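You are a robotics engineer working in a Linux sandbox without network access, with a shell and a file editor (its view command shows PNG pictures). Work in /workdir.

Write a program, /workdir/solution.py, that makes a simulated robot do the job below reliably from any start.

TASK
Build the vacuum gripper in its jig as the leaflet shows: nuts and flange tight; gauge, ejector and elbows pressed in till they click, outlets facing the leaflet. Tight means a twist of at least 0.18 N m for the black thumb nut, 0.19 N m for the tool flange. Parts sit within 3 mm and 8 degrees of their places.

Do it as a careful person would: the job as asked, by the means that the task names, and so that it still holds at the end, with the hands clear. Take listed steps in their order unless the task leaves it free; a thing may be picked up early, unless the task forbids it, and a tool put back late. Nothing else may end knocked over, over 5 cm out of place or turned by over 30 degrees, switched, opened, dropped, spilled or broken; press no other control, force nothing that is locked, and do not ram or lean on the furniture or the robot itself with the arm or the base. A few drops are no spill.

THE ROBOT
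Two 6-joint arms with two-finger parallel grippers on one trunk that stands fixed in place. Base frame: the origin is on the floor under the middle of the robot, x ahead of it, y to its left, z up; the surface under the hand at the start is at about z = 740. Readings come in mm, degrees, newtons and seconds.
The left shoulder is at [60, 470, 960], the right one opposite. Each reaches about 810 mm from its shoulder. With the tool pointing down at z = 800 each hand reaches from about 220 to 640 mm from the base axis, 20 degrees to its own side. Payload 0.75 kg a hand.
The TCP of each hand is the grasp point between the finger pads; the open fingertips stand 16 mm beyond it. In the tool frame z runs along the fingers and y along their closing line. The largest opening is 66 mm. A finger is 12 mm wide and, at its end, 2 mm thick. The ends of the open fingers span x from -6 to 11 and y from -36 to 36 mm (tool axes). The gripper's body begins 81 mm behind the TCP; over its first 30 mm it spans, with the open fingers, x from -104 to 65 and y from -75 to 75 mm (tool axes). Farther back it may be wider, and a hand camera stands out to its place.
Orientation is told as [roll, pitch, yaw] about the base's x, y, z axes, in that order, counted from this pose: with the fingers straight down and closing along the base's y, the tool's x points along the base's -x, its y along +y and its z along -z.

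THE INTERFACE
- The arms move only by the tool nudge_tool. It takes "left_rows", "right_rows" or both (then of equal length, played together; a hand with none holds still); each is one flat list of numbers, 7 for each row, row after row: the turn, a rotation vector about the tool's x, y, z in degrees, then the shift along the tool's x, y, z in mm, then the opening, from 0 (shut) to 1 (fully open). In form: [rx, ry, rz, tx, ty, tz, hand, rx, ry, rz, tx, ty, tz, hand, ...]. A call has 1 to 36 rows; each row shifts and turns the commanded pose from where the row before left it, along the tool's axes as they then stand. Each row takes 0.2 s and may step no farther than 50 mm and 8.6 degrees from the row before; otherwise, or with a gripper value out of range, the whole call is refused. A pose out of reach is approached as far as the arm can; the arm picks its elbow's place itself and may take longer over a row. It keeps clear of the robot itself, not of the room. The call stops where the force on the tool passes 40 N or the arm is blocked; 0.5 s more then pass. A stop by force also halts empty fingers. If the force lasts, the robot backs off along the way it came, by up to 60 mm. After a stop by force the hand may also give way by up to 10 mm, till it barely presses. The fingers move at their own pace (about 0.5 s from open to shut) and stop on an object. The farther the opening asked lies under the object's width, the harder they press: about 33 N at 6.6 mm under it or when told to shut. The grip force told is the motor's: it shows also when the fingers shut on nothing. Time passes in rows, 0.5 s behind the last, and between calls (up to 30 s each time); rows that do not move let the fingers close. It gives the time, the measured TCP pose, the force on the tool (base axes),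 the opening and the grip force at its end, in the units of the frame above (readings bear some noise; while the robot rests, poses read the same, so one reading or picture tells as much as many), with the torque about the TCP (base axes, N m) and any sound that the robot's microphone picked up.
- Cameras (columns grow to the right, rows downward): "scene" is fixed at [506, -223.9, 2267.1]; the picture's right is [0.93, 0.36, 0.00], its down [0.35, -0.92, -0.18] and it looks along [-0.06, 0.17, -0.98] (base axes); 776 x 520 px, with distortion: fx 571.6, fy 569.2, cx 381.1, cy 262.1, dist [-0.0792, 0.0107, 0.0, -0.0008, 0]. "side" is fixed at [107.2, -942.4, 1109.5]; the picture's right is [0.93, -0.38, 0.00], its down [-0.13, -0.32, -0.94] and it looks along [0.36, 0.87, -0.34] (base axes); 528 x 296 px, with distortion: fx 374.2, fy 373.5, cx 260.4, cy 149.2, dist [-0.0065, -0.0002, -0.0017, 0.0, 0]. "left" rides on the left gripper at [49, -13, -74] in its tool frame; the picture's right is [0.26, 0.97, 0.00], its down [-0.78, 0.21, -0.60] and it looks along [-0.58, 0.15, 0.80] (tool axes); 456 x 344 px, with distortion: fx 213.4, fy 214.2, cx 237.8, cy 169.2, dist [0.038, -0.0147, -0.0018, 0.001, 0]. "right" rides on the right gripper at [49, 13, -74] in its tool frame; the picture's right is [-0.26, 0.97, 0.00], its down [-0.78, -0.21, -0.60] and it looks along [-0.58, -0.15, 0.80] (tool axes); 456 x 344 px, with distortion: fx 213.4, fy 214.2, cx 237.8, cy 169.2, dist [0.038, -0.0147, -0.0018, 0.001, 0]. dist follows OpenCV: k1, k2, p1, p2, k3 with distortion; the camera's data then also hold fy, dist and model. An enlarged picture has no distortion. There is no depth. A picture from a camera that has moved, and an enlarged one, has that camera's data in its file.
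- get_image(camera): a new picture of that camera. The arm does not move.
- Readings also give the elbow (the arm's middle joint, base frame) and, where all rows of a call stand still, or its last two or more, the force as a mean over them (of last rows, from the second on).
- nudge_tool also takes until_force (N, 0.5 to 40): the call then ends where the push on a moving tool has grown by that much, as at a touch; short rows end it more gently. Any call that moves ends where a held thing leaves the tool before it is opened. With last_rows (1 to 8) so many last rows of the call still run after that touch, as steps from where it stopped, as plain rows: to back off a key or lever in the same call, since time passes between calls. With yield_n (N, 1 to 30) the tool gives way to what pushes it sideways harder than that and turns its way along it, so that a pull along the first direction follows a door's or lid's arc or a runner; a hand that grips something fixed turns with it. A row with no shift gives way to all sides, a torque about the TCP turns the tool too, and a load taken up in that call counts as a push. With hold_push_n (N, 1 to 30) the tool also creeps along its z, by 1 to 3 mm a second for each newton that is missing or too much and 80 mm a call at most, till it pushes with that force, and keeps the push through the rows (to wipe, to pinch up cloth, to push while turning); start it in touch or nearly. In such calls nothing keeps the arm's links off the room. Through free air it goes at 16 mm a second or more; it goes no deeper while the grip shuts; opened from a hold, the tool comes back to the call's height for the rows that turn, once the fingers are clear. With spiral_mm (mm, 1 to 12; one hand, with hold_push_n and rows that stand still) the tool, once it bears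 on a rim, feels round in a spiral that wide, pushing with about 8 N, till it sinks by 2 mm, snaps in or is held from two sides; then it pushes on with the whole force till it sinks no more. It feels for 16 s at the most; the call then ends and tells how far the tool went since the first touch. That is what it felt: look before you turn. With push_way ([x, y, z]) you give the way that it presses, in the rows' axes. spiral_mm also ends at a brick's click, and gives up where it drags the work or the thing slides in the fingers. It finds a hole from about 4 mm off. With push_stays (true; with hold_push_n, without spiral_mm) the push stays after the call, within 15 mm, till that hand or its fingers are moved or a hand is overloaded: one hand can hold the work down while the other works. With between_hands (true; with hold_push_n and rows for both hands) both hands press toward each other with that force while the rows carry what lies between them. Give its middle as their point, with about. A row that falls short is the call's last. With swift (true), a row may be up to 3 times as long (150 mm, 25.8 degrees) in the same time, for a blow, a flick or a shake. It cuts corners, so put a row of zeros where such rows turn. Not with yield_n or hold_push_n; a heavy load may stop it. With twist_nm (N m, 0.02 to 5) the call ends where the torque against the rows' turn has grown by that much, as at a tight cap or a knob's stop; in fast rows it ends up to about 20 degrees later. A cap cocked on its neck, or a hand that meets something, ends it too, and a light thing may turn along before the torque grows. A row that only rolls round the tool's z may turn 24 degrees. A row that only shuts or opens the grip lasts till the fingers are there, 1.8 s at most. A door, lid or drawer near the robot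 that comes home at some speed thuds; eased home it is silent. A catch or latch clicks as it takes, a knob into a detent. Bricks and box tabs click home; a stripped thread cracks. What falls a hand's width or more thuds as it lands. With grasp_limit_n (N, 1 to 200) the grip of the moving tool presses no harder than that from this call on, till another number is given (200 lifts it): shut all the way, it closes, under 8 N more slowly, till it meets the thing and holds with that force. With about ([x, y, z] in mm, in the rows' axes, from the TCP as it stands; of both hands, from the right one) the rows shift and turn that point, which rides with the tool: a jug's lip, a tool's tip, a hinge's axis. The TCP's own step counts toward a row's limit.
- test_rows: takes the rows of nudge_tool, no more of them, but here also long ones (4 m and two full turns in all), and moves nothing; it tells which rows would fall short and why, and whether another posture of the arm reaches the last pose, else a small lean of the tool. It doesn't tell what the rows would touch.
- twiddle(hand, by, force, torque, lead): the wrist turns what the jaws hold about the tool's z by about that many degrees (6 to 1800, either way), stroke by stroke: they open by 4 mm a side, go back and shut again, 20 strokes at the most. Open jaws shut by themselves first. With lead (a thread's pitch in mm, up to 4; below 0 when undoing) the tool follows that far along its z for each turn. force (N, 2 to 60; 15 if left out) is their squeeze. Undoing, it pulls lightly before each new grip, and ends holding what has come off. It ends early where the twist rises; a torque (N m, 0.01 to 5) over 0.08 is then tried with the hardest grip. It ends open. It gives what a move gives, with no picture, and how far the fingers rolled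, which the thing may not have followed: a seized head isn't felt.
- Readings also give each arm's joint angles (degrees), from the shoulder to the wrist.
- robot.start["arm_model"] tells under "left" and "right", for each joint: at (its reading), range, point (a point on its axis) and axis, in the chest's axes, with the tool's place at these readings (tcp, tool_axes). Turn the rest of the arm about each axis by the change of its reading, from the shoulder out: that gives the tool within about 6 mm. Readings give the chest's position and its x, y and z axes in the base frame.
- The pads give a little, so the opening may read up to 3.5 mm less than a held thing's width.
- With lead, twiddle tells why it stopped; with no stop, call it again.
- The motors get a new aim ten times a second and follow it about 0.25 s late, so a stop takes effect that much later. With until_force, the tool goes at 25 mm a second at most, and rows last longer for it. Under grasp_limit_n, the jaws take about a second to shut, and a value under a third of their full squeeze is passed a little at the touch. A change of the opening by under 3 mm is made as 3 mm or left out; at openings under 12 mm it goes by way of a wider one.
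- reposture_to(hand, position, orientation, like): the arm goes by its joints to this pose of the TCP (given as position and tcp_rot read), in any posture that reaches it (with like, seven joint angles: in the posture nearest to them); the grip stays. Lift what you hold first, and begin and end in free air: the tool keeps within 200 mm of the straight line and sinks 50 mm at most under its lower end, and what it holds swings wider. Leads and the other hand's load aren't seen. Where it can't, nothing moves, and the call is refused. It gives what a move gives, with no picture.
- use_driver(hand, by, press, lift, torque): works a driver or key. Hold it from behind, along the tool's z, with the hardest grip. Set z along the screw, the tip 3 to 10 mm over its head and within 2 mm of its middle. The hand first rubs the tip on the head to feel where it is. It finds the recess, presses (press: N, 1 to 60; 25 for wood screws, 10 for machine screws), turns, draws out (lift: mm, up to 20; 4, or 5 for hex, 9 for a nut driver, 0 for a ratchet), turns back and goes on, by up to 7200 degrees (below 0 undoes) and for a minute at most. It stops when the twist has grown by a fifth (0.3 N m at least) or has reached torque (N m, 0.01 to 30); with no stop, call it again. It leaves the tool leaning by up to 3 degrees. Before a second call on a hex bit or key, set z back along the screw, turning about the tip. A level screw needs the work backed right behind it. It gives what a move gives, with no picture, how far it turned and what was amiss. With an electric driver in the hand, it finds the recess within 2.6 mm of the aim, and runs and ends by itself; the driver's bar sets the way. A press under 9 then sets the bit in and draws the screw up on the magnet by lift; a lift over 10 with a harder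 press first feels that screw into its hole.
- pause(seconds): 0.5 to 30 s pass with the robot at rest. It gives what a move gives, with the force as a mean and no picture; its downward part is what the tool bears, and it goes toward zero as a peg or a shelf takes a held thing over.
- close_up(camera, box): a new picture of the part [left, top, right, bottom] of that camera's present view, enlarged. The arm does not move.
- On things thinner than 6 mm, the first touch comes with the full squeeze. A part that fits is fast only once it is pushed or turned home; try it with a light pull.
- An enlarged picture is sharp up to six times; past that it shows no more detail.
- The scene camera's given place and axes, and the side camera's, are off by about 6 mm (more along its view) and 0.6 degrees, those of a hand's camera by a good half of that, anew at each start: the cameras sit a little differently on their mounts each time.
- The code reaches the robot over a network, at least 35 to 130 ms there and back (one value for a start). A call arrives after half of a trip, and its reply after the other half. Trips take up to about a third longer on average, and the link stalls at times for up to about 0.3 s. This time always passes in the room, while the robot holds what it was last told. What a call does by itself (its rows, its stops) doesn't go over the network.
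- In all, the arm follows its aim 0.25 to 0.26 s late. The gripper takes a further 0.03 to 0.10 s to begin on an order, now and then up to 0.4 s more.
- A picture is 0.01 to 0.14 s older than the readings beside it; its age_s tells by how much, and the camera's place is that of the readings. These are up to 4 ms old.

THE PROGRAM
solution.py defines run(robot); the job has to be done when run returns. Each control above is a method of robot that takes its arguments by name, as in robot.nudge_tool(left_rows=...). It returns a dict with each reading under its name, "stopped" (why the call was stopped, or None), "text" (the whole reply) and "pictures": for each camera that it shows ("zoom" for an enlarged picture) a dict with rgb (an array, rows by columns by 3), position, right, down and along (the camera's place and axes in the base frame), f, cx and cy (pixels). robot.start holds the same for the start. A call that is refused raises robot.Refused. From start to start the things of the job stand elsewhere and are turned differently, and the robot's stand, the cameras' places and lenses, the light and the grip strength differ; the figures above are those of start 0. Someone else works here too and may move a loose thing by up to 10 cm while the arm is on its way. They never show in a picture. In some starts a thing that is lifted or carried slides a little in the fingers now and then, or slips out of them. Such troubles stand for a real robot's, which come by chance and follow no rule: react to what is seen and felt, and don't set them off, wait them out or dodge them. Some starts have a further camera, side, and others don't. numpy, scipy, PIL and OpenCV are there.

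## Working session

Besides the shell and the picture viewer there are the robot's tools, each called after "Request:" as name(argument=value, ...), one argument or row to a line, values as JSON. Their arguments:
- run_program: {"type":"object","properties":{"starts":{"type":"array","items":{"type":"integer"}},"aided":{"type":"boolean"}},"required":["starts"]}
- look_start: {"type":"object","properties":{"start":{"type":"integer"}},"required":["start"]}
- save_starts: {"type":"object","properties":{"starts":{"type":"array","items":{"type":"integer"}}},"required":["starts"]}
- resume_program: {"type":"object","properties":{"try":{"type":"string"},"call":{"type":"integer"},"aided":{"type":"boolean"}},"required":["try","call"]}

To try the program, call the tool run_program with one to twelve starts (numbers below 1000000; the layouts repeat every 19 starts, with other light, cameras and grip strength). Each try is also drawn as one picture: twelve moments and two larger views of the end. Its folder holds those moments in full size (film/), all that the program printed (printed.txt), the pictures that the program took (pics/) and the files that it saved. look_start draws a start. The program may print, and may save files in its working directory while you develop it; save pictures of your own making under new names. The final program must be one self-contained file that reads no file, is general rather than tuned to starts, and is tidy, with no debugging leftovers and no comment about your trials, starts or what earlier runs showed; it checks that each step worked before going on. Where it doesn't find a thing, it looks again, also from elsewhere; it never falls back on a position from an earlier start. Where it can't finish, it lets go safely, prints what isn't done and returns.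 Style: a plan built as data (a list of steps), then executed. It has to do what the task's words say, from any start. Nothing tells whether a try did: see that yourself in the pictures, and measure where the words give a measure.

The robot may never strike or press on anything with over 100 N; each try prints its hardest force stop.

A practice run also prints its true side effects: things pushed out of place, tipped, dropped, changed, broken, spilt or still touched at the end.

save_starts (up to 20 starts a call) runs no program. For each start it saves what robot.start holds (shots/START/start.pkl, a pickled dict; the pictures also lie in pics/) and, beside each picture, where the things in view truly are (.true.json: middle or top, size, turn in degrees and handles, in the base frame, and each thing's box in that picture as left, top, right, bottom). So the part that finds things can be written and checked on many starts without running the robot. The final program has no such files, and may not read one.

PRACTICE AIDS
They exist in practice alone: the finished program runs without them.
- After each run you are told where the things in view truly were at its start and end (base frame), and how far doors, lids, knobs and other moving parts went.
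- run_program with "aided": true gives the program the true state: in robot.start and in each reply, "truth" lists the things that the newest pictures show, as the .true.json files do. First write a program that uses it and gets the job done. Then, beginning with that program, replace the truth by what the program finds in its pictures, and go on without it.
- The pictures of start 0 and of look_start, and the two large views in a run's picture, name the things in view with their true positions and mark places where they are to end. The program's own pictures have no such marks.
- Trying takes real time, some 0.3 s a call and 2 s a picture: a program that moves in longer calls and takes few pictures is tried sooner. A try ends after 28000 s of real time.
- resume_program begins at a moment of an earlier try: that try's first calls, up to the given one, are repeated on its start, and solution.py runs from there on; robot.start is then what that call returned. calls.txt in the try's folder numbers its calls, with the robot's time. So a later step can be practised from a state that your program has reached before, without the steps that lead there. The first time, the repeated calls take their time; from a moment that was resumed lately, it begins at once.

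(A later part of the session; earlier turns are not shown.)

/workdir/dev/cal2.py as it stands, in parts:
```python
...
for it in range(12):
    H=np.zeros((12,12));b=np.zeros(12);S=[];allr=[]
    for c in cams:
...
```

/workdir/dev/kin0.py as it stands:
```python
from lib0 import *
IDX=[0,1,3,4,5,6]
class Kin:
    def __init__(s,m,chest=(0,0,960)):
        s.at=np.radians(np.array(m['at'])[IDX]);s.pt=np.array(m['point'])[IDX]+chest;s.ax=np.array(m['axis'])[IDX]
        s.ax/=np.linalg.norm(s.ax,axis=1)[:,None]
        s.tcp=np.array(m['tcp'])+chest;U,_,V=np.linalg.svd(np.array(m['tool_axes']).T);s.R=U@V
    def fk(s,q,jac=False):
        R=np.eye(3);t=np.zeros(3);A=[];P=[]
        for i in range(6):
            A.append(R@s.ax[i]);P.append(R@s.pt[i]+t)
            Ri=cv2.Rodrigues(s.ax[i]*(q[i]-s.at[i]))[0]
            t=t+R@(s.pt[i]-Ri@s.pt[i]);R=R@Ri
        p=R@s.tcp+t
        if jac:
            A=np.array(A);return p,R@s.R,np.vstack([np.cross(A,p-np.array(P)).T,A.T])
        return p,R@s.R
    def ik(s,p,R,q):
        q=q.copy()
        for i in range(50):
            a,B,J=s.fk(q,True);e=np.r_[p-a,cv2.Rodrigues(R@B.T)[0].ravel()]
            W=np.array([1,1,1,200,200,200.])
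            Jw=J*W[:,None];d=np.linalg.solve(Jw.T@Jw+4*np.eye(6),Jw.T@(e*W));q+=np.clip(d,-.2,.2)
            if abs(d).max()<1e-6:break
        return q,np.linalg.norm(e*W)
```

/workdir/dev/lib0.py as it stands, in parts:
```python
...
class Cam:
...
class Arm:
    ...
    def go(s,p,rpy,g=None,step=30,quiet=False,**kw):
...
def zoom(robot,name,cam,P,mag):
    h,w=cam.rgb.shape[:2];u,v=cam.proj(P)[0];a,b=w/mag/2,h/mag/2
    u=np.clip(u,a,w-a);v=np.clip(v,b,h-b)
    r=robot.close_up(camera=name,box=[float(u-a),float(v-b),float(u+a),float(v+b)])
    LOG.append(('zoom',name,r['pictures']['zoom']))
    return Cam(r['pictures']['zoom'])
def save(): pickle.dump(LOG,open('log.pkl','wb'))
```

```bash
cd /workdir/dev; sed -i 's/H=np.zeros((12,12));/H=np.diag([1,1e9]+[1]*10).astype(float);/' cal2.py; python3 cal2.py | tail -3; python3 cal3.py
```

```text
[ 35.    25.    31.55  15.64  13.42  25.12 420.4   50.22  89.89   0.37   0.18   0.39] 0.15821168028647017
[ 35.    25.    31.55  15.64  13.42  25.12 420.4   50.21  89.89   0.37   0.18   0.39] 0.15877501801098506
[ 35.    25.    31.56  15.64  13.42  25.12 420.4   50.21  89.89   0.37   0.18   0.39] 0.15966960926413887
left [ 48.34 -12.55 -73.67] [0.35 0.36 0.26]
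mount [-5.83  5.5   6.39 -0.73 -0.14 -1.01] offs [ 1.42  0.5  -1.13 -4.49  0.88 -1.98] base [-0.97 -3.34 -3.45]
[ 45.  59.  17.  -0. 104. -86.] [  41.   82. -104.   -1.   22.  -60.] 0.0 [-0.37 -0.05  0.23  0.06 -0.07 -0.  ]
[ 43.  63.  14.  -6. 110. -72.] [-2.  3. -1. -6.  6. 14.] -0.1 [-0.35 -0.12  0.25  0.02 -0.06 -0.  ]
[ 44.  40.  56.  -0.  85. -17.] [  1. -22.  40.   5. -25.  55.] 0.06 [-0.05 -0.05  0.38  0.01 -0.02 -0.  ]
[ 45.  61.  16.   3. 109.   9.] [  0.  21. -41.   3.  25.  26.] 0.16 [ 0.04 -0.   -0.21  0.15  0.05  0.  ]
[ 45.  61.  15.   3. 109.   9.] [ 0.  0.  0.  0. -0. -1.] 0.04 [-0.08 -0.33 -0.04  0.06 -0.04 -0.01]
[ 45.  63.  12.   3. 110.  10.] [ 0.  1. -3.  0.  1.  1.] 0.02 [ 0.13 -0.42  0.26  0.02  0.   -0.  ]
[ 45.  63.  12.   3. 111.  14.] [ 0.  0. -0.  0. -0.  4.] -0.03 [ 0.15 -0.05  0.25 -0.01  0.05  0.  ]
[ 45.  63.  11.   3. 111.  15.] [ 0. -1.  1.  0. -1.  1.] -0.08 [ 0.29 -0.05  0.45 -0.07  0.04  0.  ]
[ 41.  52.  43.   0.  86. -68.] [ -3. -10.  30.  -3. -24. -83.] -0.12 [-0.28  0.07 -0.01 -0.03 -0.03 -0.  ]
[ 41.  63.  18.   5. 100.  33.] [  0.  13. -29.   5.  16.  23.] 0.14 [ 0.24  0.34  0.16 -0.01  0.05  0.  ]
[ 41.  34.  74.   0.  73. -35.] [  0. -29.  57.  -5. -27. -68.] -0.04 [ 0.22 -0.1  -0.21 -0.02 -0.01  0.  ]
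[28. 30. 77. 12. 78. 15.] [-14.  -5.   3.  12.   5.  50.] 0.1 [ 0.67  0.76 -0.47 -0.17  0.09 -0.  ]
[ 42.  61.  17.   5. 105. -29.] [ 15.  32. -62.  -8.  28. -44.] 0.09 [-0.37 -0.15 -0.07  0.04 -0.13  0.  ]
[ 47.  36.  68. -22.  79. -84.] [  5. -26.  52. -27. -27. -56.] -0.46 [-0.1  -0.09  0.39  0.16 -0.01  0.02]
[ 49.  63.  15.  -0. 102.  67.] [  9.  27. -50.  -0.  22.  58.] 0.02 [-0.03 -0.25  0.03 -0.02 -0.02 -0.01]
[ 43.  44.  57.  11.  68. 107.] [ -6. -19.  42.  11. -33.  40.] 0.14 [ 0.04 -0.68 -0.21  0.14  0.02  0.  ]
[51. 50. 37.  0. 92. 76.] [  7.   7. -20. -11.  24. -30.] -0.06 [-0.99  0.23 -0.41 -0.01 -0.03  0.  ]
[ 51.  63.  11.  -3. 105. -10.] [  0.  11. -22.  -4.  11. -31.] -0.08 [ 0.24 -0.91  0.11  0.11  0.1   0.01]
[ 32.  44.  54.   0.  83. -80.] [-18. -18.  41.   4. -21. -71.] -0.14 [ 0.31  0.81 -0.24 -0.07  0.02  0.01]
[ 44.  63.  14.  -6. 107.  56.] [ 12.  19. -41.  -6.  25.  55.] -0.05 [ 0.74 -0.03  0.67 -0.04  0.13 -0.  ]
[ 33.  21.  90.   0.  70. -28.] [-11. -42.  76.   6. -38. -84.] -0.07 [ 0.44  0.46 -0.13 -0.07 -0.02  0.  ]
[ 31.  45.  49.  10. 101.  -1.] [ -2.  24. -40.   9.  31.  27.] 0.14 [-0.47  1.15 -0.52 -0.12 -0.05  0.01]
[45. 38. 66.  0. 77. 93.] [ 14.  -7.  16.  -9. -25.  94.] 0.05 [-0.49 -0.21 -0.27  0.01 -0.07 -0.  ]
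[ 40.  56.  33.   7.  98. -25.] [  -5.   18.  -33.    6.   22. -117.] -0.01 [-0.65  0.54 -0.05 -0.05 -0.06  0.  ]
[ 42.  64.  16.   7. 105.  -7.] [  2.   8. -17.   0.   7.  18.] 0.19 [ 0.35  0.23  0.17 -0.04  0.03  0.  ]
[35. 29. 78. -0. 73.  7.] [ 10. -17.  29. -24. -16. -70.] -0.07 [ 0.76  0.37  0.01 -0.19  0.19 -0.01]
[ 41.  62.  17.   5. 104.  64.] [  6.  33. -61.   5.  31.  57.] 0.1 [ 0.31  0.31 -0.29  0.08  0.17  0.01]
[ 48.  39.  64.  -0.  78. -10.] [  7. -23.  47.  -5. -26. -74.] -0.06 [-0.17 -0.32 -0.14 -0.06 -0.05 -0.01]
[ 52.  62.  17.  -4. 106.  -5.] [  4.  23. -47.  -4.  28.   4.] 0.06 [-0.19 -0.71 -0.06  0.12  0.02  0.  ]
right [ 48.32  12.57 -74.41] [0.4  0.46 0.25]
mount [-3.64 -1.18  3.83  0.3   0.02  0.46] offs [-0.47 -0.12 -0.71  0.97  1.58  0.24] base [ 1.25  1.59 -3.44]
[ 36.  28.  86.   0.  66. -30.] [-24.  -6.  11.   0.  -7.   0.] -0.17 [ 0.12 -0.21 -0.41  0.08 -0.18 -0.  ]
[ 42.  63.  15.  -3. 108. -49.] [  7.  35. -72.  -3.  42. -19.] -0.04 [-0.03  0.02  0.8  -0.   -0.09 -0.  ]
[ 43.  64.  14.  -3. 108. -50.] [ 1.  1. -1.  0.  0. -1.] 0.01 [ 0.52  0.09  0.44  0.04  0.06 -0.01]
[ 43.  64.  13.  -2. 108. -50.] [ 0.  1. -1.  0.  0. -0.] 0.08 [ 0.54  0.    0.52  0.05  0.01 -0.01]
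[ 46.  64.  14.  -0. 103.  46.] [  3.  12. -25.  -0.  13.  34.] 0.09 [-0.59 -0.48 -0.08  0.04 -0.14  0.  ]
[ 46.  64.  12.   0. 104.  46.] [ 0. -0.  1.  0. -0.  0.] 0.16 [-0.57 -0.57 -0.17  0.02 -0.21  0.  ]
[ 36.  30.  76.   0.  75. -43.] [-10. -33.  61.   0. -27. -89.] -0.13 [ 0.49 -0.22  0.45  0.01  0.01 -0.01]
[ 40.  64.  14.   4. 115. -15.] [  4.  34. -61.   4.  40.  28.] 0.14 [-0.28 -0.54  0.25 -0.05 -0.02  0.  ]
[50. 52. 40.  0. 89.  1.] [ 10. -11.  25.  -4. -26.  16.] 0.04 [-0.41 -0.07 -0.4   0.04 -0.05  0.  ]
[45. 30. 76. -3. 68. 43.] [ -5. -23.  36.  -3. -20.  42.] -0.04 [ 0.17 -0.19 -0.2   0.06  0.01  0.01]
[ 49.  64.  15.   0.  98. -23.] [  4.  35. -61.   3.  30. -66.] 0.0 [ 0.28  0.47 -0.09  0.    0.07  0.  ]
[51. 37. 70.  2. 66. 62.] [  1. -27.  55.   2. -32.  85.] -0.03 [-0.09  0.48 -0.34 -0.05 -0.01 -0.01]
[43. 27. 83.  0. 71. 38.] [ -7. -10.  12.  -1.   5. -24.] -0.07 [ 0.01 -0.53 -0.54  0.24 -0.07  0.02]
[39. 32. 78.  9. 63. 57.] [-4.  5. -4.  8. -8. 19.] 0.1 [-0.18 -0.25 -0.08  0.02 -0.12 -0.01]
[ 41.  50.  35.   0.  95. -23.] [  2.  19. -43.  -8.  32. -80.] 0.01 [-1.24 -0.28  0.53 -0.04 -0.19 -0.01]
[ 41.  62.  13.   1. 108. -20.] [  0.  11. -20.   1.  12.   3.] 0.11 [ 0.41  0.11  0.91 -0.04  0.07  0.  ]
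[ 43.  56.  29.   0.  96. -53.] [  2.  -5.  15.  -1. -11. -33.] -0.08 [-0.39 -0.23  0.52 -0.04 -0.02  0.  ]
[50. 45. 52.  4. 73. 41.] [  7. -11.  23.   4. -23.  94.] 0.09 [-0.19  0.18 -0.05  0.01  0.03  0.01]
[  31.   39.   61.    1.   81. -109.] [ -21.  -24.   47.    1.  -22. -132.] -0.2 [-0.66 -0.08  0.76  0.04 -0.1  -0.01]
[  45.   62.   16.  -20.  104. -110.] [ 14.  24. -45. -21.  24.  -0.] -0.16 [ 0.11  0.08  0.91  0.01  0.14 -0.01]
[ 37.  16.  93. -20.  74. -98.] [ -8. -47.  78.   0. -32.   9.] -0.33 [-0.05  0.04  0.08 -0.04 -0.01 -0.01]
[56. 33. 70. -9. 66. 89.] [ 27.  18. -22.  -9.  -7.  91.] -0.01 [-0.62 -0.62 -0.51  0.04  0.01  0.01]
[53. 54. 36. -1. 89. -6.] [ -3.  22. -34.   8.  23. -95.] -0.03 [-0.56  0.12 -0.84 -0.02 -0.01  0.01]
[ 53.  64.  18.  -2. 100.  -9.] [  0.   9. -19.  -1.  10.  -3.] -0.03 [-0.23 -0.01 -0.65 -0.01 -0.04  0.  ]
[ 54.  65.  15.  -2. 101.  -9.] [ 0.  1. -3. -0.  1.  1.] 0.02 [-0.05  0.21 -0.46 -0.05  0.03  0.  ]
[ 54.  66.  13.  -2. 102.  -7.] [ 0.  1. -1.  0.  1.  1.] 0.07 [-0.3   0.25 -0.64 -0.04 -0.09  0.  ]
[ 54.  65.  15.  -2. 101.  -7.] [0. 0. 0. 0. 0. 0.] 0.06 [-0.    0.21 -0.54 -0.02 -0.01 -0.  ]
[ 54.  65.  14.  -2. 101.  -7.] [ 0. -0.  0.  0. -0.  0.] 0.05 [ 0.06  0.24 -0.46 -0.08  0.05 -0.  ]
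[ 54.  67.  11.  -2. 103.  -7.] [ 0.  1. -1.  0.  1.  0.] 0.08 [ 0.02  0.34 -0.21 -0.09  0.05  0.  ]
[31. 33. 71. 10. 78. 24.] [-22. -33.  58.  12. -24.  30.] 0.22 [ 0.45  0.34  0.35 -0.05 -0.01  0.  ]
```

```bash
cd /workdir
cat > solution.py <<'EOF'
import sys; sys.path.insert(0,'/workdir/dev')
from lib0 import *
def run(robot):
    L=Arm(robot,'left');R=Arm(robot,'right')
    for A,s in ((L,1),(R,-1)):
        A.go([380,s*470,1020],[0,0,0],quiet=True);A.go([300,s*750,1020],[0,0,s*40],quiet=True);A.go([60,s*850,1020],[0,0,s*80],quiet=True)
    sc=Cam(robot.get_image(camera='scene')['pictures']['scene'])
    for x in (310,470,630):
        for y in np.linspace(-560,560,6):
            zoom(robot,'scene',sc,[x,y,750],4.5)
    save()
EOF
```

```text
(no output)
```

Request:
run_program(
  starts=[19,20,21,22,23,24,25,26,27,28],
)

```text
start 19: the program ran to its end; ended at 16 s after 25 calls; force stops 0; side effects: none; picture: runs/006_start19/film.png
truly, at the start (base frame, mm): suction plunger middle [691.0, 283.0, 788.0], turned -151.0 degrees; blue spring middle [530.0, 293.0, 756.0], turned -170.0 degrees; suction plunger middle [437.0, 322.0, 788.0], turned 93.0 degrees; blue spring middle [430.0, 544.0, 756.0], turned 105.0 degrees; suction plunger middle [317.0, 191.0, 788.0], turned 164.0 degrees; blue spring middle [313.0, 358.0, 756.0], turned 104.0 degrees; suction plunger middle [258.0, 477.0, 788.0], turned -143.0 degrees; blue spring middle [539.0, 496.0, 756.0], turned -169.0 degrees; vacuum bar middle [542.0, 51.0, 750.0], turned -87.0 degrees; black thumb nut middle [603.0, -385.0, 747.0], turned -18.0 degrees; black thumb nut middle [546.0, -385.0, 747.0], turned -170.0 degrees; black thumb nut middle [238.0, -98.0, 747.0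], turned -14.0 degrees; black thumb nut middle [329.0, -146.0, 747.0], turned 163.0 degrees; tool flange middle [323.0, 95.0, 766.0], turned 61.0 degrees; vacuum gauge middle [261.0, -397.0, 763.0], turned 18.0 degrees; vacuum ejector middle [485.0, -184.0, 750.0], turned -41.0 degrees
truly, at the end (base frame, mm): suction plunger middle [691.0, 283.0, 788.0], turned -151.0 degrees; blue spring middle [530.0, 293.0, 756.0], turned -170.0 degrees; suction plunger middle [437.0, 322.0, 788.0], turned 93.0 degrees; blue spring middle [430.0, 544.0, 756.0], turned 105.0 degrees; suction plunger middle [317.0, 191.0, 788.0], turned 164.0 degrees; blue spring middle [313.0, 358.0, 756.0], turned 104.0 degrees; suction plunger middle [258.0, 477.0, 788.0], turned -143.0 degrees; blue spring middle [539.0, 496.0, 756.0], turned -169.0 degrees; vacuum bar middle [542.0, 51.0, 750.0], turned -87.0 degrees; black thumb nut middle [603.0, -385.0, 747.0], turned -18.0 degrees; black thumb nut middle [546.0, -385.0, 747.0], turned -170.0 degrees; black thumb nut middle [238.0, -98.0, 747.0], turned -14.0 degrees; black thumb nut middle [329.0, -146.0, 747.0], turned 163.0 degrees; tool flange middle [323.0, 95.0, 766.0], turned 61.0 degrees; vacuum gauge middle [261.0, -397.0, 763.0], turned 18.0 degrees; vacuum ejector middle [485.0, -184.0, 750.0], turned -41.0 degrees
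  rebased

start 20: the program ran to its end; ended at 17 s after 25 calls; force stops 0; side effects: none; picture: runs/006_start20/film.png
truly, at the start (base frame, mm): suction plunger middle [309.0, -67.0, 788.0], turned 126.0 degrees; blue spring middle [290.0, 303.0, 756.0], turned -87.0 degrees; suction plunger middle [317.0, 450.0, 788.0], turned -147.0 degrees; blue spring middle [596.0, -137.0, 756.0], turned 36.0 degrees; suction plunger middle [558.0, 338.0, 788.0], turned -78.0 degrees; blue spring middle [291.0, 371.0, 756.0], turned -128.0 degrees; suction plunger middle [339.0, 108.0, 788.0], turned 83.0 degrees; blue spring middle [471.0, 44.0, 756.0], turned -178.0 degrees; vacuum bar middle [526.0, 7.0, 750.0], turned -89.0 degrees; black thumb nut middle [284.0, -260.0, 747.0], turned -87.0 degrees; black thumb nut middle [541.0, -236.0, 747.0], turned -98.0 degrees; black thumb nut middle [489.0, -565.0, 747.0], turned 73.0 degrees; black thumb nut middle [252.0, -350.0, 747.0], turned -85.0 degrees; tool flange middle [248.0, -158.0, 766.0], turned 74.0 degrees; vacuum gauge middle [338.0, -587.0, 763.0], turned 130.0 degrees; vacuum ejector middle [334.0, -326.0, 750.0], turned -54.0 degrees
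truly, at the end (base frame, mm): suction plunger middle [309.0, -67.0, 788.0], turned 126.0 degrees; blue spring middle [290.0, 303.0, 756.0], turned -87.0 degrees; suction plunger middle [317.0, 450.0, 788.0], turned -147.0 degrees; blue spring middle [596.0, -137.0, 756.0], turned 36.0 degrees; suction plunger middle [558.0, 338.0, 788.0], turned -78.0 degrees; blue spring middle [291.0, 371.0, 756.0], turned -128.0 degrees; suction plunger middle [339.0, 108.0, 788.0], turned 83.0 degrees; blue spring middle [471.0, 44.0, 756.0], turned -178.0 degrees; vacuum bar middle [526.0, 7.0, 750.0], turned -89.0 degrees; black thumb nut middle [284.0, -260.0, 747.0], turned -87.0 degrees; black thumb nut middle [541.0, -236.0, 747.0], turned -98.0 degrees; black thumb nut middle [489.0, -565.0, 747.0], turned 73.0 degrees; black thumb nut middle [252.0, -350.0, 747.0], turned -85.0 degrees; tool flange middle [248.0, -158.0, 766.0], turned 74.0 degrees; vacuum gauge middle [338.0, -587.0, 763.0], turned 130.0 degrees; vacuum ejector middle [334.0, -326.0, 750.0], turned -54.0 degrees
  rebased

start 21: the program ran to its end; ended at 17 s after 25 calls; force stops 0; side effects: none; picture: runs/006_start21/film.png
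truly, at the start (base frame, mm): suction plunger middle [561.0, 532.0, 788.0], turned -99.0 degrees; blue spring middle [491.0, 307.0, 756.0], turned 20.0 degrees; suction plunger middle [302.0, 551.0, 788.0], turned -38.0 degrees; blue spring middle [286.0, 425.0, 756.0], turned -148.0 degrees; suction plunger middle [327.0, 70.0, 788.0], turned -127.0 degrees; blue spring middle [584.0, 375.0, 756.0], turned -155.0 degrees; suction plunger middle [345.0, 372.0, 788.0], turned -105.0 degrees; blue spring middle [254.0, 299.0, 756.0], turned -156.0 degrees; vacuum bar middle [566.0, 63.0, 750.0], turned -81.0 degrees; black thumb nut middle [311.0, -43.0, 747.0], turned -96.0 degrees; black thumb nut middle [241.0, -65.0, 747.0], turned -154.0 degrees; black thumb nut middle [266.0, -246.0, 747.0], turned 120.0 degrees; black thumb nut middle [330.0, -303.0, 747.0], turned 150.0 degrees; tool flange middle [313.0, -128.0, 766.0], turned -48.0 degrees; vacuum gauge middle [615.0, -246.0, 763.0], turned 92.0 degrees; vacuum ejector middle [575.0, -405.0, 750.0], turned 77.0 degrees
truly, at the end (base frame, mm): suction plunger middle [561.0, 532.0, 788.0], turned -99.0 degrees; blue spring middle [491.0, 307.0, 756.0], turned 20.0 degrees; suction plunger middle [302.0, 551.0, 788.0], turned -38.0 degrees; blue spring middle [286.0, 425.0, 756.0], turned -148.0 degrees; suction plunger middle [327.0, 70.0, 788.0], turned -127.0 degrees; blue spring middle [584.0, 375.0, 756.0], turned -155.0 degrees; suction plunger middle [345.0, 372.0, 788.0], turned -105.0 degrees; blue spring middle [254.0, 299.0, 756.0], turned -156.0 degrees; vacuum bar middle [566.0, 63.0, 750.0], turned -81.0 degrees; black thumb nut middle [311.0, -43.0, 747.0], turned -96.0 degrees; black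 thumb nut middle [241.0, -65.0, 747.0], turned -154.0 degrees; black thumb nut middle [266.0, -246.0, 747.0], turned 120.0 degrees; black thumb nut middle [330.0, -303.0, 747.0], turned 150.0 degrees; tool flange middle [313.0, -128.0, 766.0], turned -48.0 degrees; vacuum gauge middle [615.0, -246.0, 763.0], turned 92.0 degrees; vacuum ejector middle [575.0, -405.0, 750.0], turned 77.0 degrees
  rebased
  rebased

start 22: the program ran to its end; ended at 17 s after 25 calls; force stops 0; side effects: none; picture: runs/006_start22/film.png
truly, at the start (base frame, mm): suction plunger middle [562.0, 332.0, 788.0], turned 174.0 degrees; blue spring middle [383.0, 433.0, 756.0], turned 44.0 degrees; suction plunger middle [285.0, 565.0, 788.0], turned 13.0 degrees; blue spring middle [417.0, 577.0, 756.0], turned -33.0 degrees; suction plunger middle [528.0, 496.0, 788.0], turned 158.0 degrees; blue spring middle [335.0, 292.0, 756.0], turned 54.0 degrees; suction plunger middle [296.0, 458.0, 788.0], turned 65.0 degrees; blue spring middle [320.0, 381.0, 756.0], turned 45.0 degrees; vacuum bar middle [574.0, 96.0, 750.0], turned -82.0 degrees; black thumb nut middle [534.0, -424.0, 747.0], turned -126.0 degrees; black thumb nut middle [313.0, 185.0, 747.0], turned 84.0 degrees; black thumb nut middle [245.0, -321.0, 747.0], turned 151.0 degrees; black thumb nut middle [425.0, -439.0, 747.0], turned 61.0 degrees; tool flange middle [279.0, -162.0, 766.0], turned 110.0 degrees; vacuum gauge middle [288.0, -234.0, 763.0], turned 91.0 degrees; vacuum ejector middle [283.0, -40.0, 750.0], turned 107.0 degrees
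truly, at the end (base frame, mm): suction plunger middle [562.0, 332.0, 788.0], turned 174.0 degrees; blue spring middle [383.0, 433.0, 756.0], turned 44.0 degrees; suction plunger middle [285.0, 565.0, 788.0], turned 13.0 degrees; blue spring middle [417.0, 577.0, 756.0], turned -33.0 degrees; suction plunger middle [528.0, 496.0, 788.0], turned 158.0 degrees; blue spring middle [335.0, 292.0, 756.0], turned 54.0 degrees; suction plunger middle [296.0, 458.0, 788.0], turned 65.0 degrees; blue spring middle [320.0, 381.0, 756.0], turned 45.0 degrees; vacuum bar middle [574.0, 96.0, 750.0], turned -82.0 degrees; black thumb nut middle [534.0, -424.0, 747.0], turned -126.0 degrees; black thumb nut middle [313.0, 185.0, 747.0], turned 84.0 degrees; black thumb nut middle [245.0, -321.0, 747.0], turned 151.0 degrees; black thumb nut middle [425.0, -439.0, 747.0], turned 61.0 degrees; tool flange middle [279.0, -162.0, 766.0], turned 110.0 degrees; vacuum gauge middle [288.0, -234.0, 763.0], turned 91.0 degrees; vacuum ejector middle [283.0, -40.0, 750.0], turned 107.0 degrees
  rebased
  rebased

start 23: the program ran to its end; ended at 19 s after 25 calls; force stops 0; side effects: none; picture: runs/006_start23/film.png
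truly, at the start (base frame, mm): suction plunger middle [510.0, 539.0, 788.0], turned 4.0 degrees; blue spring middle [510.0, 299.0, 756.0], turned 168.0 degrees; suction plunger middle [628.0, 421.0, 788.0], turned -11.0 degrees; blue spring middle [336.0, 127.0, 756.0], turned -44.0 degrees; suction plunger middle [335.0, 466.0, 788.0], turned 131.0 degrees; blue spring middle [292.0, 243.0, 756.0], turned -86.0 degrees; suction plunger middle [426.0, 394.0, 788.0], turned 38.0 degrees; blue spring middle [646.0, 320.0, 756.0], turned 173.0 degrees; vacuum bar middle [558.0, 50.0, 750.0], turned -94.0 degrees; black thumb nut middle [255.0, -308.0, 747.0], turned -56.0 degrees; black thumb nut middle [291.0, 16.0, 747.0], turned -1.0 degrees; black thumb nut middle [281.0, -76.0, 747.0], turned 14.0 degrees; black thumb nut middle [260.0, -399.0, 747.0], turned 38.0 degrees; tool flange middle [446.0, -436.0, 766.0], turned -152.0 degrees; vacuum gauge middle [339.0, -69.0, 763.0], turned -180.0 degrees; vacuum ejector middle [317.0, -331.0, 750.0], turned 51.0 degrees
truly, at the end (base frame, mm): suction plunger middle [510.0, 539.0, 788.0], turned 4.0 degrees; blue spring middle [510.0, 299.0, 756.0], turned 168.0 degrees; suction plunger middle [628.0, 421.0, 788.0], turned -11.0 degrees; blue spring middle [336.0, 127.0, 756.0], turned -44.0 degrees; suction plunger middle [335.0, 466.0, 788.0], turned 131.0 degrees; blue spring middle [292.0, 243.0, 756.0], turned -86.0 degrees; suction plunger middle [426.0, 394.0, 788.0], turned 38.0 degrees; blue spring middle [646.0, 320.0, 756.0], turned 173.0 degrees; vacuum bar middle [558.0, 50.0, 750.0], turned -94.0 degrees; black thumb nut middle [255.0, -308.0, 747.0], turned -56.0 degrees; black thumb nut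 middle [291.0, 16.0, 747.0], turned -1.0 degrees; black thumb nut middle [281.0, -76.0, 747.0], turned 14.0 degrees; black thumb nut middle [260.0, -399.0, 747.0], turned 38.0 degrees; tool flange middle [446.0, -436.0, 766.0], turned -152.0 degrees; vacuum gauge middle [339.0, -69.0, 763.0], turned -180.0 degrees; vacuum ejector middle [317.0, -331.0, 750.0], turned 51.0 degrees
  rebased

start 24: the program ran to its end; ended at 16 s after 25 calls; force stops 0; side effects: none; picture: runs/006_start24/film.png
truly, at the start (base frame, mm): suction plunger middle [283.0, 239.0, 788.0], turned -52.0 degrees; blue spring middle [289.0, 323.0, 756.0], turned 28.0 degrees; suction plunger middle [383.0, 595.0, 788.0], turned 169.0 degrees; blue spring middle [359.0, 417.0, 756.0], turned 149.0 degrees; suction plunger middle [260.0, 464.0, 788.0], turned -9.0 degrees; blue spring middle [363.0, 473.0, 756.0], turned -12.0 degrees; suction plunger middle [548.0, 345.0, 788.0], turned -101.0 degrees; blue spring middle [243.0, 625.0, 756.0], turned -121.0 degrees; vacuum bar middle [440.0, 157.0, 750.0], turned 93.0 degrees; black thumb nut middle [209.0, -87.0, 747.0], turned -36.0 degrees; black thumb nut middle [539.0, -217.0, 747.0], turned -16.0 degrees; black thumb nut middle [272.0, -176.0, 747.0], turned 167.0 degrees; black thumb nut middle [203.0, -254.0, 747.0], turned -51.0 degrees; tool flange middle [225.0, 137.0, 766.0], turned 38.0 degrees; vacuum gauge middle [315.0, -77.0, 763.0], turned -79.0 degrees; vacuum ejector middle [232.0, 18.0, 750.0], turned 23.0 degrees
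truly, at the end (base frame, mm): suction plunger middle [283.0, 239.0, 788.0], turned -52.0 degrees; blue spring middle [289.0, 323.0, 756.0], turned 28.0 degrees; suction plunger middle [383.0, 595.0, 788.0], turned 169.0 degrees; blue spring middle [359.0, 417.0, 756.0], turned 149.0 degrees; suction plunger middle [260.0, 464.0, 788.0], turned -9.0 degrees; blue spring middle [363.0, 473.0, 756.0], turned -12.0 degrees; suction plunger middle [548.0, 345.0, 788.0], turned -101.0 degrees; blue spring middle [243.0, 625.0, 756.0], turned -121.0 degrees; vacuum bar middle [440.0, 157.0, 750.0], turned 93.0 degrees; black thumb nut middle [209.0, -87.0, 747.0], turned -36.0 degrees; black thumb nut middle [539.0, -217.0, 747.0], turned -16.0 degrees; black thumb nut middle [272.0, -176.0, 747.0], turned 167.0 degrees; black thumb nut middle [203.0, -254.0, 747.0], turned -51.0 degrees; tool flange middle [225.0, 137.0, 766.0], turned 38.0 degrees; vacuum gauge middle [315.0, -77.0, 763.0], turned -79.0 degrees; vacuum ejector middle [232.0, 18.0, 750.0], turned 23.0 degrees
  rebased

start 25: the program ran to its end; ended at 18 s after 25 calls; force stops 0; side effects: none; picture: runs/006_start25/film.png
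truly, at the start (base frame, mm): suction plunger middle [516.0, 259.0, 788.0], turned -84.0 degrees; blue spring middle [699.0, 416.0, 756.0], turned -132.0 degrees; suction plunger middle [367.0, 87.0, 788.0], turned 24.0 degrees; blue spring middle [580.0, 370.0, 756.0], turned 107.0 degrees; suction plunger middle [395.0, -5.0, 788.0], turned -37.0 degrees; blue spring middle [406.0, 266.0, 756.0], turned 84.0 degrees; suction plunger middle [479.0, 402.0, 788.0], turned 49.0 degrees; blue spring middle [496.0, 332.0, 756.0], turned 102.0 degrees; vacuum bar middle [586.0, 55.0, 750.0], turned -90.0 degrees; black thumb nut middle [288.0, -310.0, 747.0], turned 111.0 degrees; black thumb nut middle [693.0, -379.0, 747.0], turned -130.0 degrees; black thumb nut middle [379.0, -387.0, 747.0], turned -90.0 degrees; black thumb nut middle [389.0, -484.0, 747.0], turned 42.0 degrees; tool flange middle [480.0, -503.0, 766.0], turned 159.0 degrees; vacuum gauge middle [719.0, -457.0, 763.0], turned 3.0 degrees; vacuum ejector middle [336.0, -215.0, 750.0], turned 132.0 degrees
truly, at the end (base frame, mm): suction plunger middle [516.0, 259.0, 788.0], turned -84.0 degrees; blue spring middle [699.0, 416.0, 756.0], turned -132.0 degrees; suction plunger middle [367.0, 87.0, 788.0], turned 24.0 degrees; blue spring middle [580.0, 370.0, 756.0], turned 107.0 degrees; suction plunger middle [395.0, -5.0, 788.0], turned -37.0 degrees; blue spring middle [406.0, 266.0, 756.0], turned 84.0 degrees; suction plunger middle [479.0, 402.0, 788.0], turned 49.0 degrees; blue spring middle [496.0, 332.0, 756.0], turned 102.0 degrees; vacuum bar middle [586.0, 55.0, 750.0], turned -90.0 degrees; black thumb nut middle [288.0, -310.0, 747.0], turned 111.0 degrees; black thumb nut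 middle [693.0, -379.0, 747.0], turned -130.0 degrees; black thumb nut middle [379.0, -387.0, 747.0], turned -90.0 degrees; black thumb nut middle [389.0, -484.0, 747.0], turned 42.0 degrees; tool flange middle [480.0, -503.0, 766.0], turned 159.0 degrees; vacuum gauge middle [719.0, -457.0, 763.0], turned 3.0 degrees; vacuum ejector middle [336.0, -215.0, 750.0], turned 132.0 degrees
  rebased

start 26: the program ran to its end; ended at 17 s after 25 calls; force stops 0; side effects: none; picture: runs/006_start26/film.png
truly, at the start (base frame, mm): suction plunger middle [550.0, 300.0, 788.0], turned 47.0 degrees; blue spring middle [536.0, 568.0, 756.0], turned -165.0 degrees; suction plunger middle [461.0, 492.0, 788.0], turned 77.0 degrees; blue spring middle [265.0, 203.0, 756.0], turned -1.0 degrees; suction plunger middle [311.0, 404.0, 788.0], turned -102.0 degrees; blue spring middle [399.0, 320.0, 756.0], turned 12.0 degrees; suction plunger middle [460.0, 412.0, 788.0], turned 79.0 degrees; blue spring middle [641.0, 405.0, 756.0], turned 176.0 degrees; vacuum bar middle [578.0, 46.0, 750.0], turned -92.0 degrees; black thumb nut middle [326.0, 91.0, 747.0], turned -21.0 degrees; black thumb nut middle [246.0, -53.0, 747.0], turned 55.0 degrees; black thumb nut middle [316.0, -421.0, 747.0], turned 53.0 degrees; black thumb nut middle [658.0, -232.0, 747.0], turned 92.0 degrees; tool flange middle [411.0, -436.0, 766.0], turned -84.0 degrees; vacuum gauge middle [252.0, -321.0, 763.0], turned 42.0 degrees; vacuum ejector middle [634.0, -344.0, 750.0], turned -139.0 degrees
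truly, at the end (base frame, mm): suction plunger middle [550.0, 300.0, 788.0], turned 47.0 degrees; blue spring middle [536.0, 568.0, 756.0], turned -165.0 degrees; suction plunger middle [461.0, 492.0, 788.0], turned 77.0 degrees; blue spring middle [265.0, 203.0, 756.0], turned -1.0 degrees; suction plunger middle [311.0, 404.0, 788.0], turned -102.0 degrees; blue spring middle [399.0, 320.0, 756.0], turned 12.0 degrees; suction plunger middle [460.0, 412.0, 788.0], turned 79.0 degrees; blue spring middle [641.0, 405.0, 756.0], turned 176.0 degrees; vacuum bar middle [578.0, 46.0, 750.0], turned -92.0 degrees; black thumb nut middle [326.0, 91.0, 747.0], turned -21.0 degrees; black thumb nut middle [246.0, -53.0, 747.0], turned 55.0 degrees; black thumb nut middle [316.0, -421.0, 747.0], turned 53.0 degrees; black thumb nut middle [658.0, -232.0, 747.0], turned 92.0 degrees; tool flange middle [411.0, -436.0, 766.0], turned -84.0 degrees; vacuum gauge middle [252.0, -321.0, 763.0], turned 42.0 degrees; vacuum ejector middle [634.0, -344.0, 750.0], turned -139.0 degrees
  rebased

start 27: the program ran to its end; ended at 18 s after 25 calls; force stops 0; side effects: none; picture: runs/006_start27/film.png
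truly, at the start (base frame, mm): suction plunger middle [282.0, 585.0, 788.0], turned -165.0 degrees; blue spring middle [586.0, 152.0, 756.0], turned -127.0 degrees; suction plunger middle [627.0, 436.0, 788.0], turned 130.0 degrees; blue spring middle [330.0, 398.0, 756.0], turned -145.0 degrees; suction plunger middle [523.0, 120.0, 788.0], turned 64.0 degrees; blue spring middle [517.0, 452.0, 756.0], turned 130.0 degrees; suction plunger middle [442.0, 386.0, 788.0], turned 148.0 degrees; blue spring middle [599.0, 208.0, 756.0], turned 3.0 degrees; vacuum bar middle [264.0, 77.0, 750.0], turned 90.0 degrees; black thumb nut middle [321.0, -81.0, 747.0], turned -113.0 degrees; black thumb nut middle [577.0, -47.0, 747.0], turned 115.0 degrees; black thumb nut middle [598.0, -184.0, 747.0], turned 156.0 degrees; black thumb nut middle [270.0, -417.0, 747.0], turned -176.0 degrees; tool flange middle [512.0, 208.0, 766.0], turned 83.0 degrees; vacuum gauge middle [335.0, -308.0, 760.0], turned 90.0 degrees; vacuum ejector middle [479.0, -43.0, 753.0], turned 168.0 degrees
truly, at the end (base frame, mm): suction plunger middle [282.0, 585.0, 788.0], turned -165.0 degrees; blue spring middle [586.0, 152.0, 756.0], turned -127.0 degrees; suction plunger middle [627.0, 436.0, 788.0], turned 130.0 degrees; blue spring middle [330.0, 398.0, 756.0], turned -145.0 degrees; suction plunger middle [523.0, 120.0, 788.0], turned 64.0 degrees; blue spring middle [517.0, 452.0, 756.0], turned 130.0 degrees; suction plunger middle [442.0, 386.0, 788.0], turned 148.0 degrees; blue spring middle [599.0, 208.0, 756.0], turned 3.0 degrees; vacuum bar middle [264.0, 77.0, 750.0], turned 90.0 degrees; black thumb nut middle [321.0, -81.0, 747.0], turned -113.0 degrees; black thumb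 nut middle [577.0, -47.0, 747.0], turned 115.0 degrees; black thumb nut middle [598.0, -184.0, 747.0], turned 156.0 degrees; black thumb nut middle [270.0, -417.0, 747.0], turned -176.0 degrees; tool flange middle [512.0, 208.0, 766.0], turned 83.0 degrees; vacuum gauge middle [335.0, -308.0, 760.0], turned 90.0 degrees; vacuum ejector middle [479.0, -43.0, 753.0], turned 168.0 degrees
  rebased
  rebased

start 28: the program ran to its end; ended at 17 s after 25 calls; force stops 0; side effects: none; picture: runs/006_start28/film.png
truly, at the start (base frame, mm): suction plunger middle [367.0, 126.0, 788.0], turned -69.0 degrees; blue spring middle [587.0, 322.0, 756.0], turned -46.0 degrees; suction plunger middle [422.0, 446.0, 788.0], turned 121.0 degrees; blue spring middle [652.0, 119.0, 756.0], turned 81.0 degrees; suction plunger middle [403.0, 293.0, 788.0], turned -71.0 degrees; blue spring middle [564.0, 257.0, 756.0], turned -109.0 degrees; suction plunger middle [575.0, 385.0, 788.0], turned 117.0 degrees; blue spring middle [523.0, 554.0, 756.0], turned -21.0 degrees; vacuum bar middle [567.0, 25.0, 750.0], turned -95.0 degrees; black thumb nut middle [342.0, -207.0, 747.0], turned 89.0 degrees; black thumb nut middle [353.0, 14.0, 747.0], turned 144.0 degrees; black thumb nut middle [378.0, -260.0, 747.0], turned -10.0 degrees; black thumb nut middle [720.0, -289.0, 747.0], turned -34.0 degrees; tool flange middle [668.0, -111.0, 766.0], turned -138.0 degrees; vacuum gauge middle [379.0, -66.0, 763.0], turned 155.0 degrees; vacuum ejector middle [305.0, -406.0, 750.0], turned -153.0 degrees
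truly, at the end (base frame, mm): suction plunger middle [367.0, 126.0, 788.0], turned -69.0 degrees; blue spring middle [587.0, 322.0, 756.0], turned -46.0 degrees; suction plunger middle [422.0, 446.0, 788.0], turned 121.0 degrees; blue spring middle [652.0, 119.0, 756.0], turned 81.0 degrees; suction plunger middle [403.0, 293.0, 788.0], turned -71.0 degrees; blue spring middle [564.0, 257.0, 756.0], turned -109.0 degrees; suction plunger middle [575.0, 385.0, 788.0], turned 117.0 degrees; blue spring middle [523.0, 554.0, 756.0], turned -21.0 degrees; vacuum bar middle [567.0, 25.0, 750.0], turned -95.0 degrees; black thumb nut middle [342.0, -207.0, 747.0], turned 89.0 degrees; black thumb nut middle [353.0, 14.0, 747.0], turned 144.0 degrees; black thumb nut middle [378.0, -260.0, 747.0], turned -10.0 degrees; black thumb nut middle [720.0, -289.0, 747.0], turned -34.0 degrees; tool flange middle [668.0, -111.0, 766.0], turned -138.0 degrees; vacuum gauge middle [379.0, -66.0, 763.0], turned 155.0 degrees; vacuum ejector middle [305.0, -406.0, 750.0], turned -153.0 degrees
  rebased
  rebased
```

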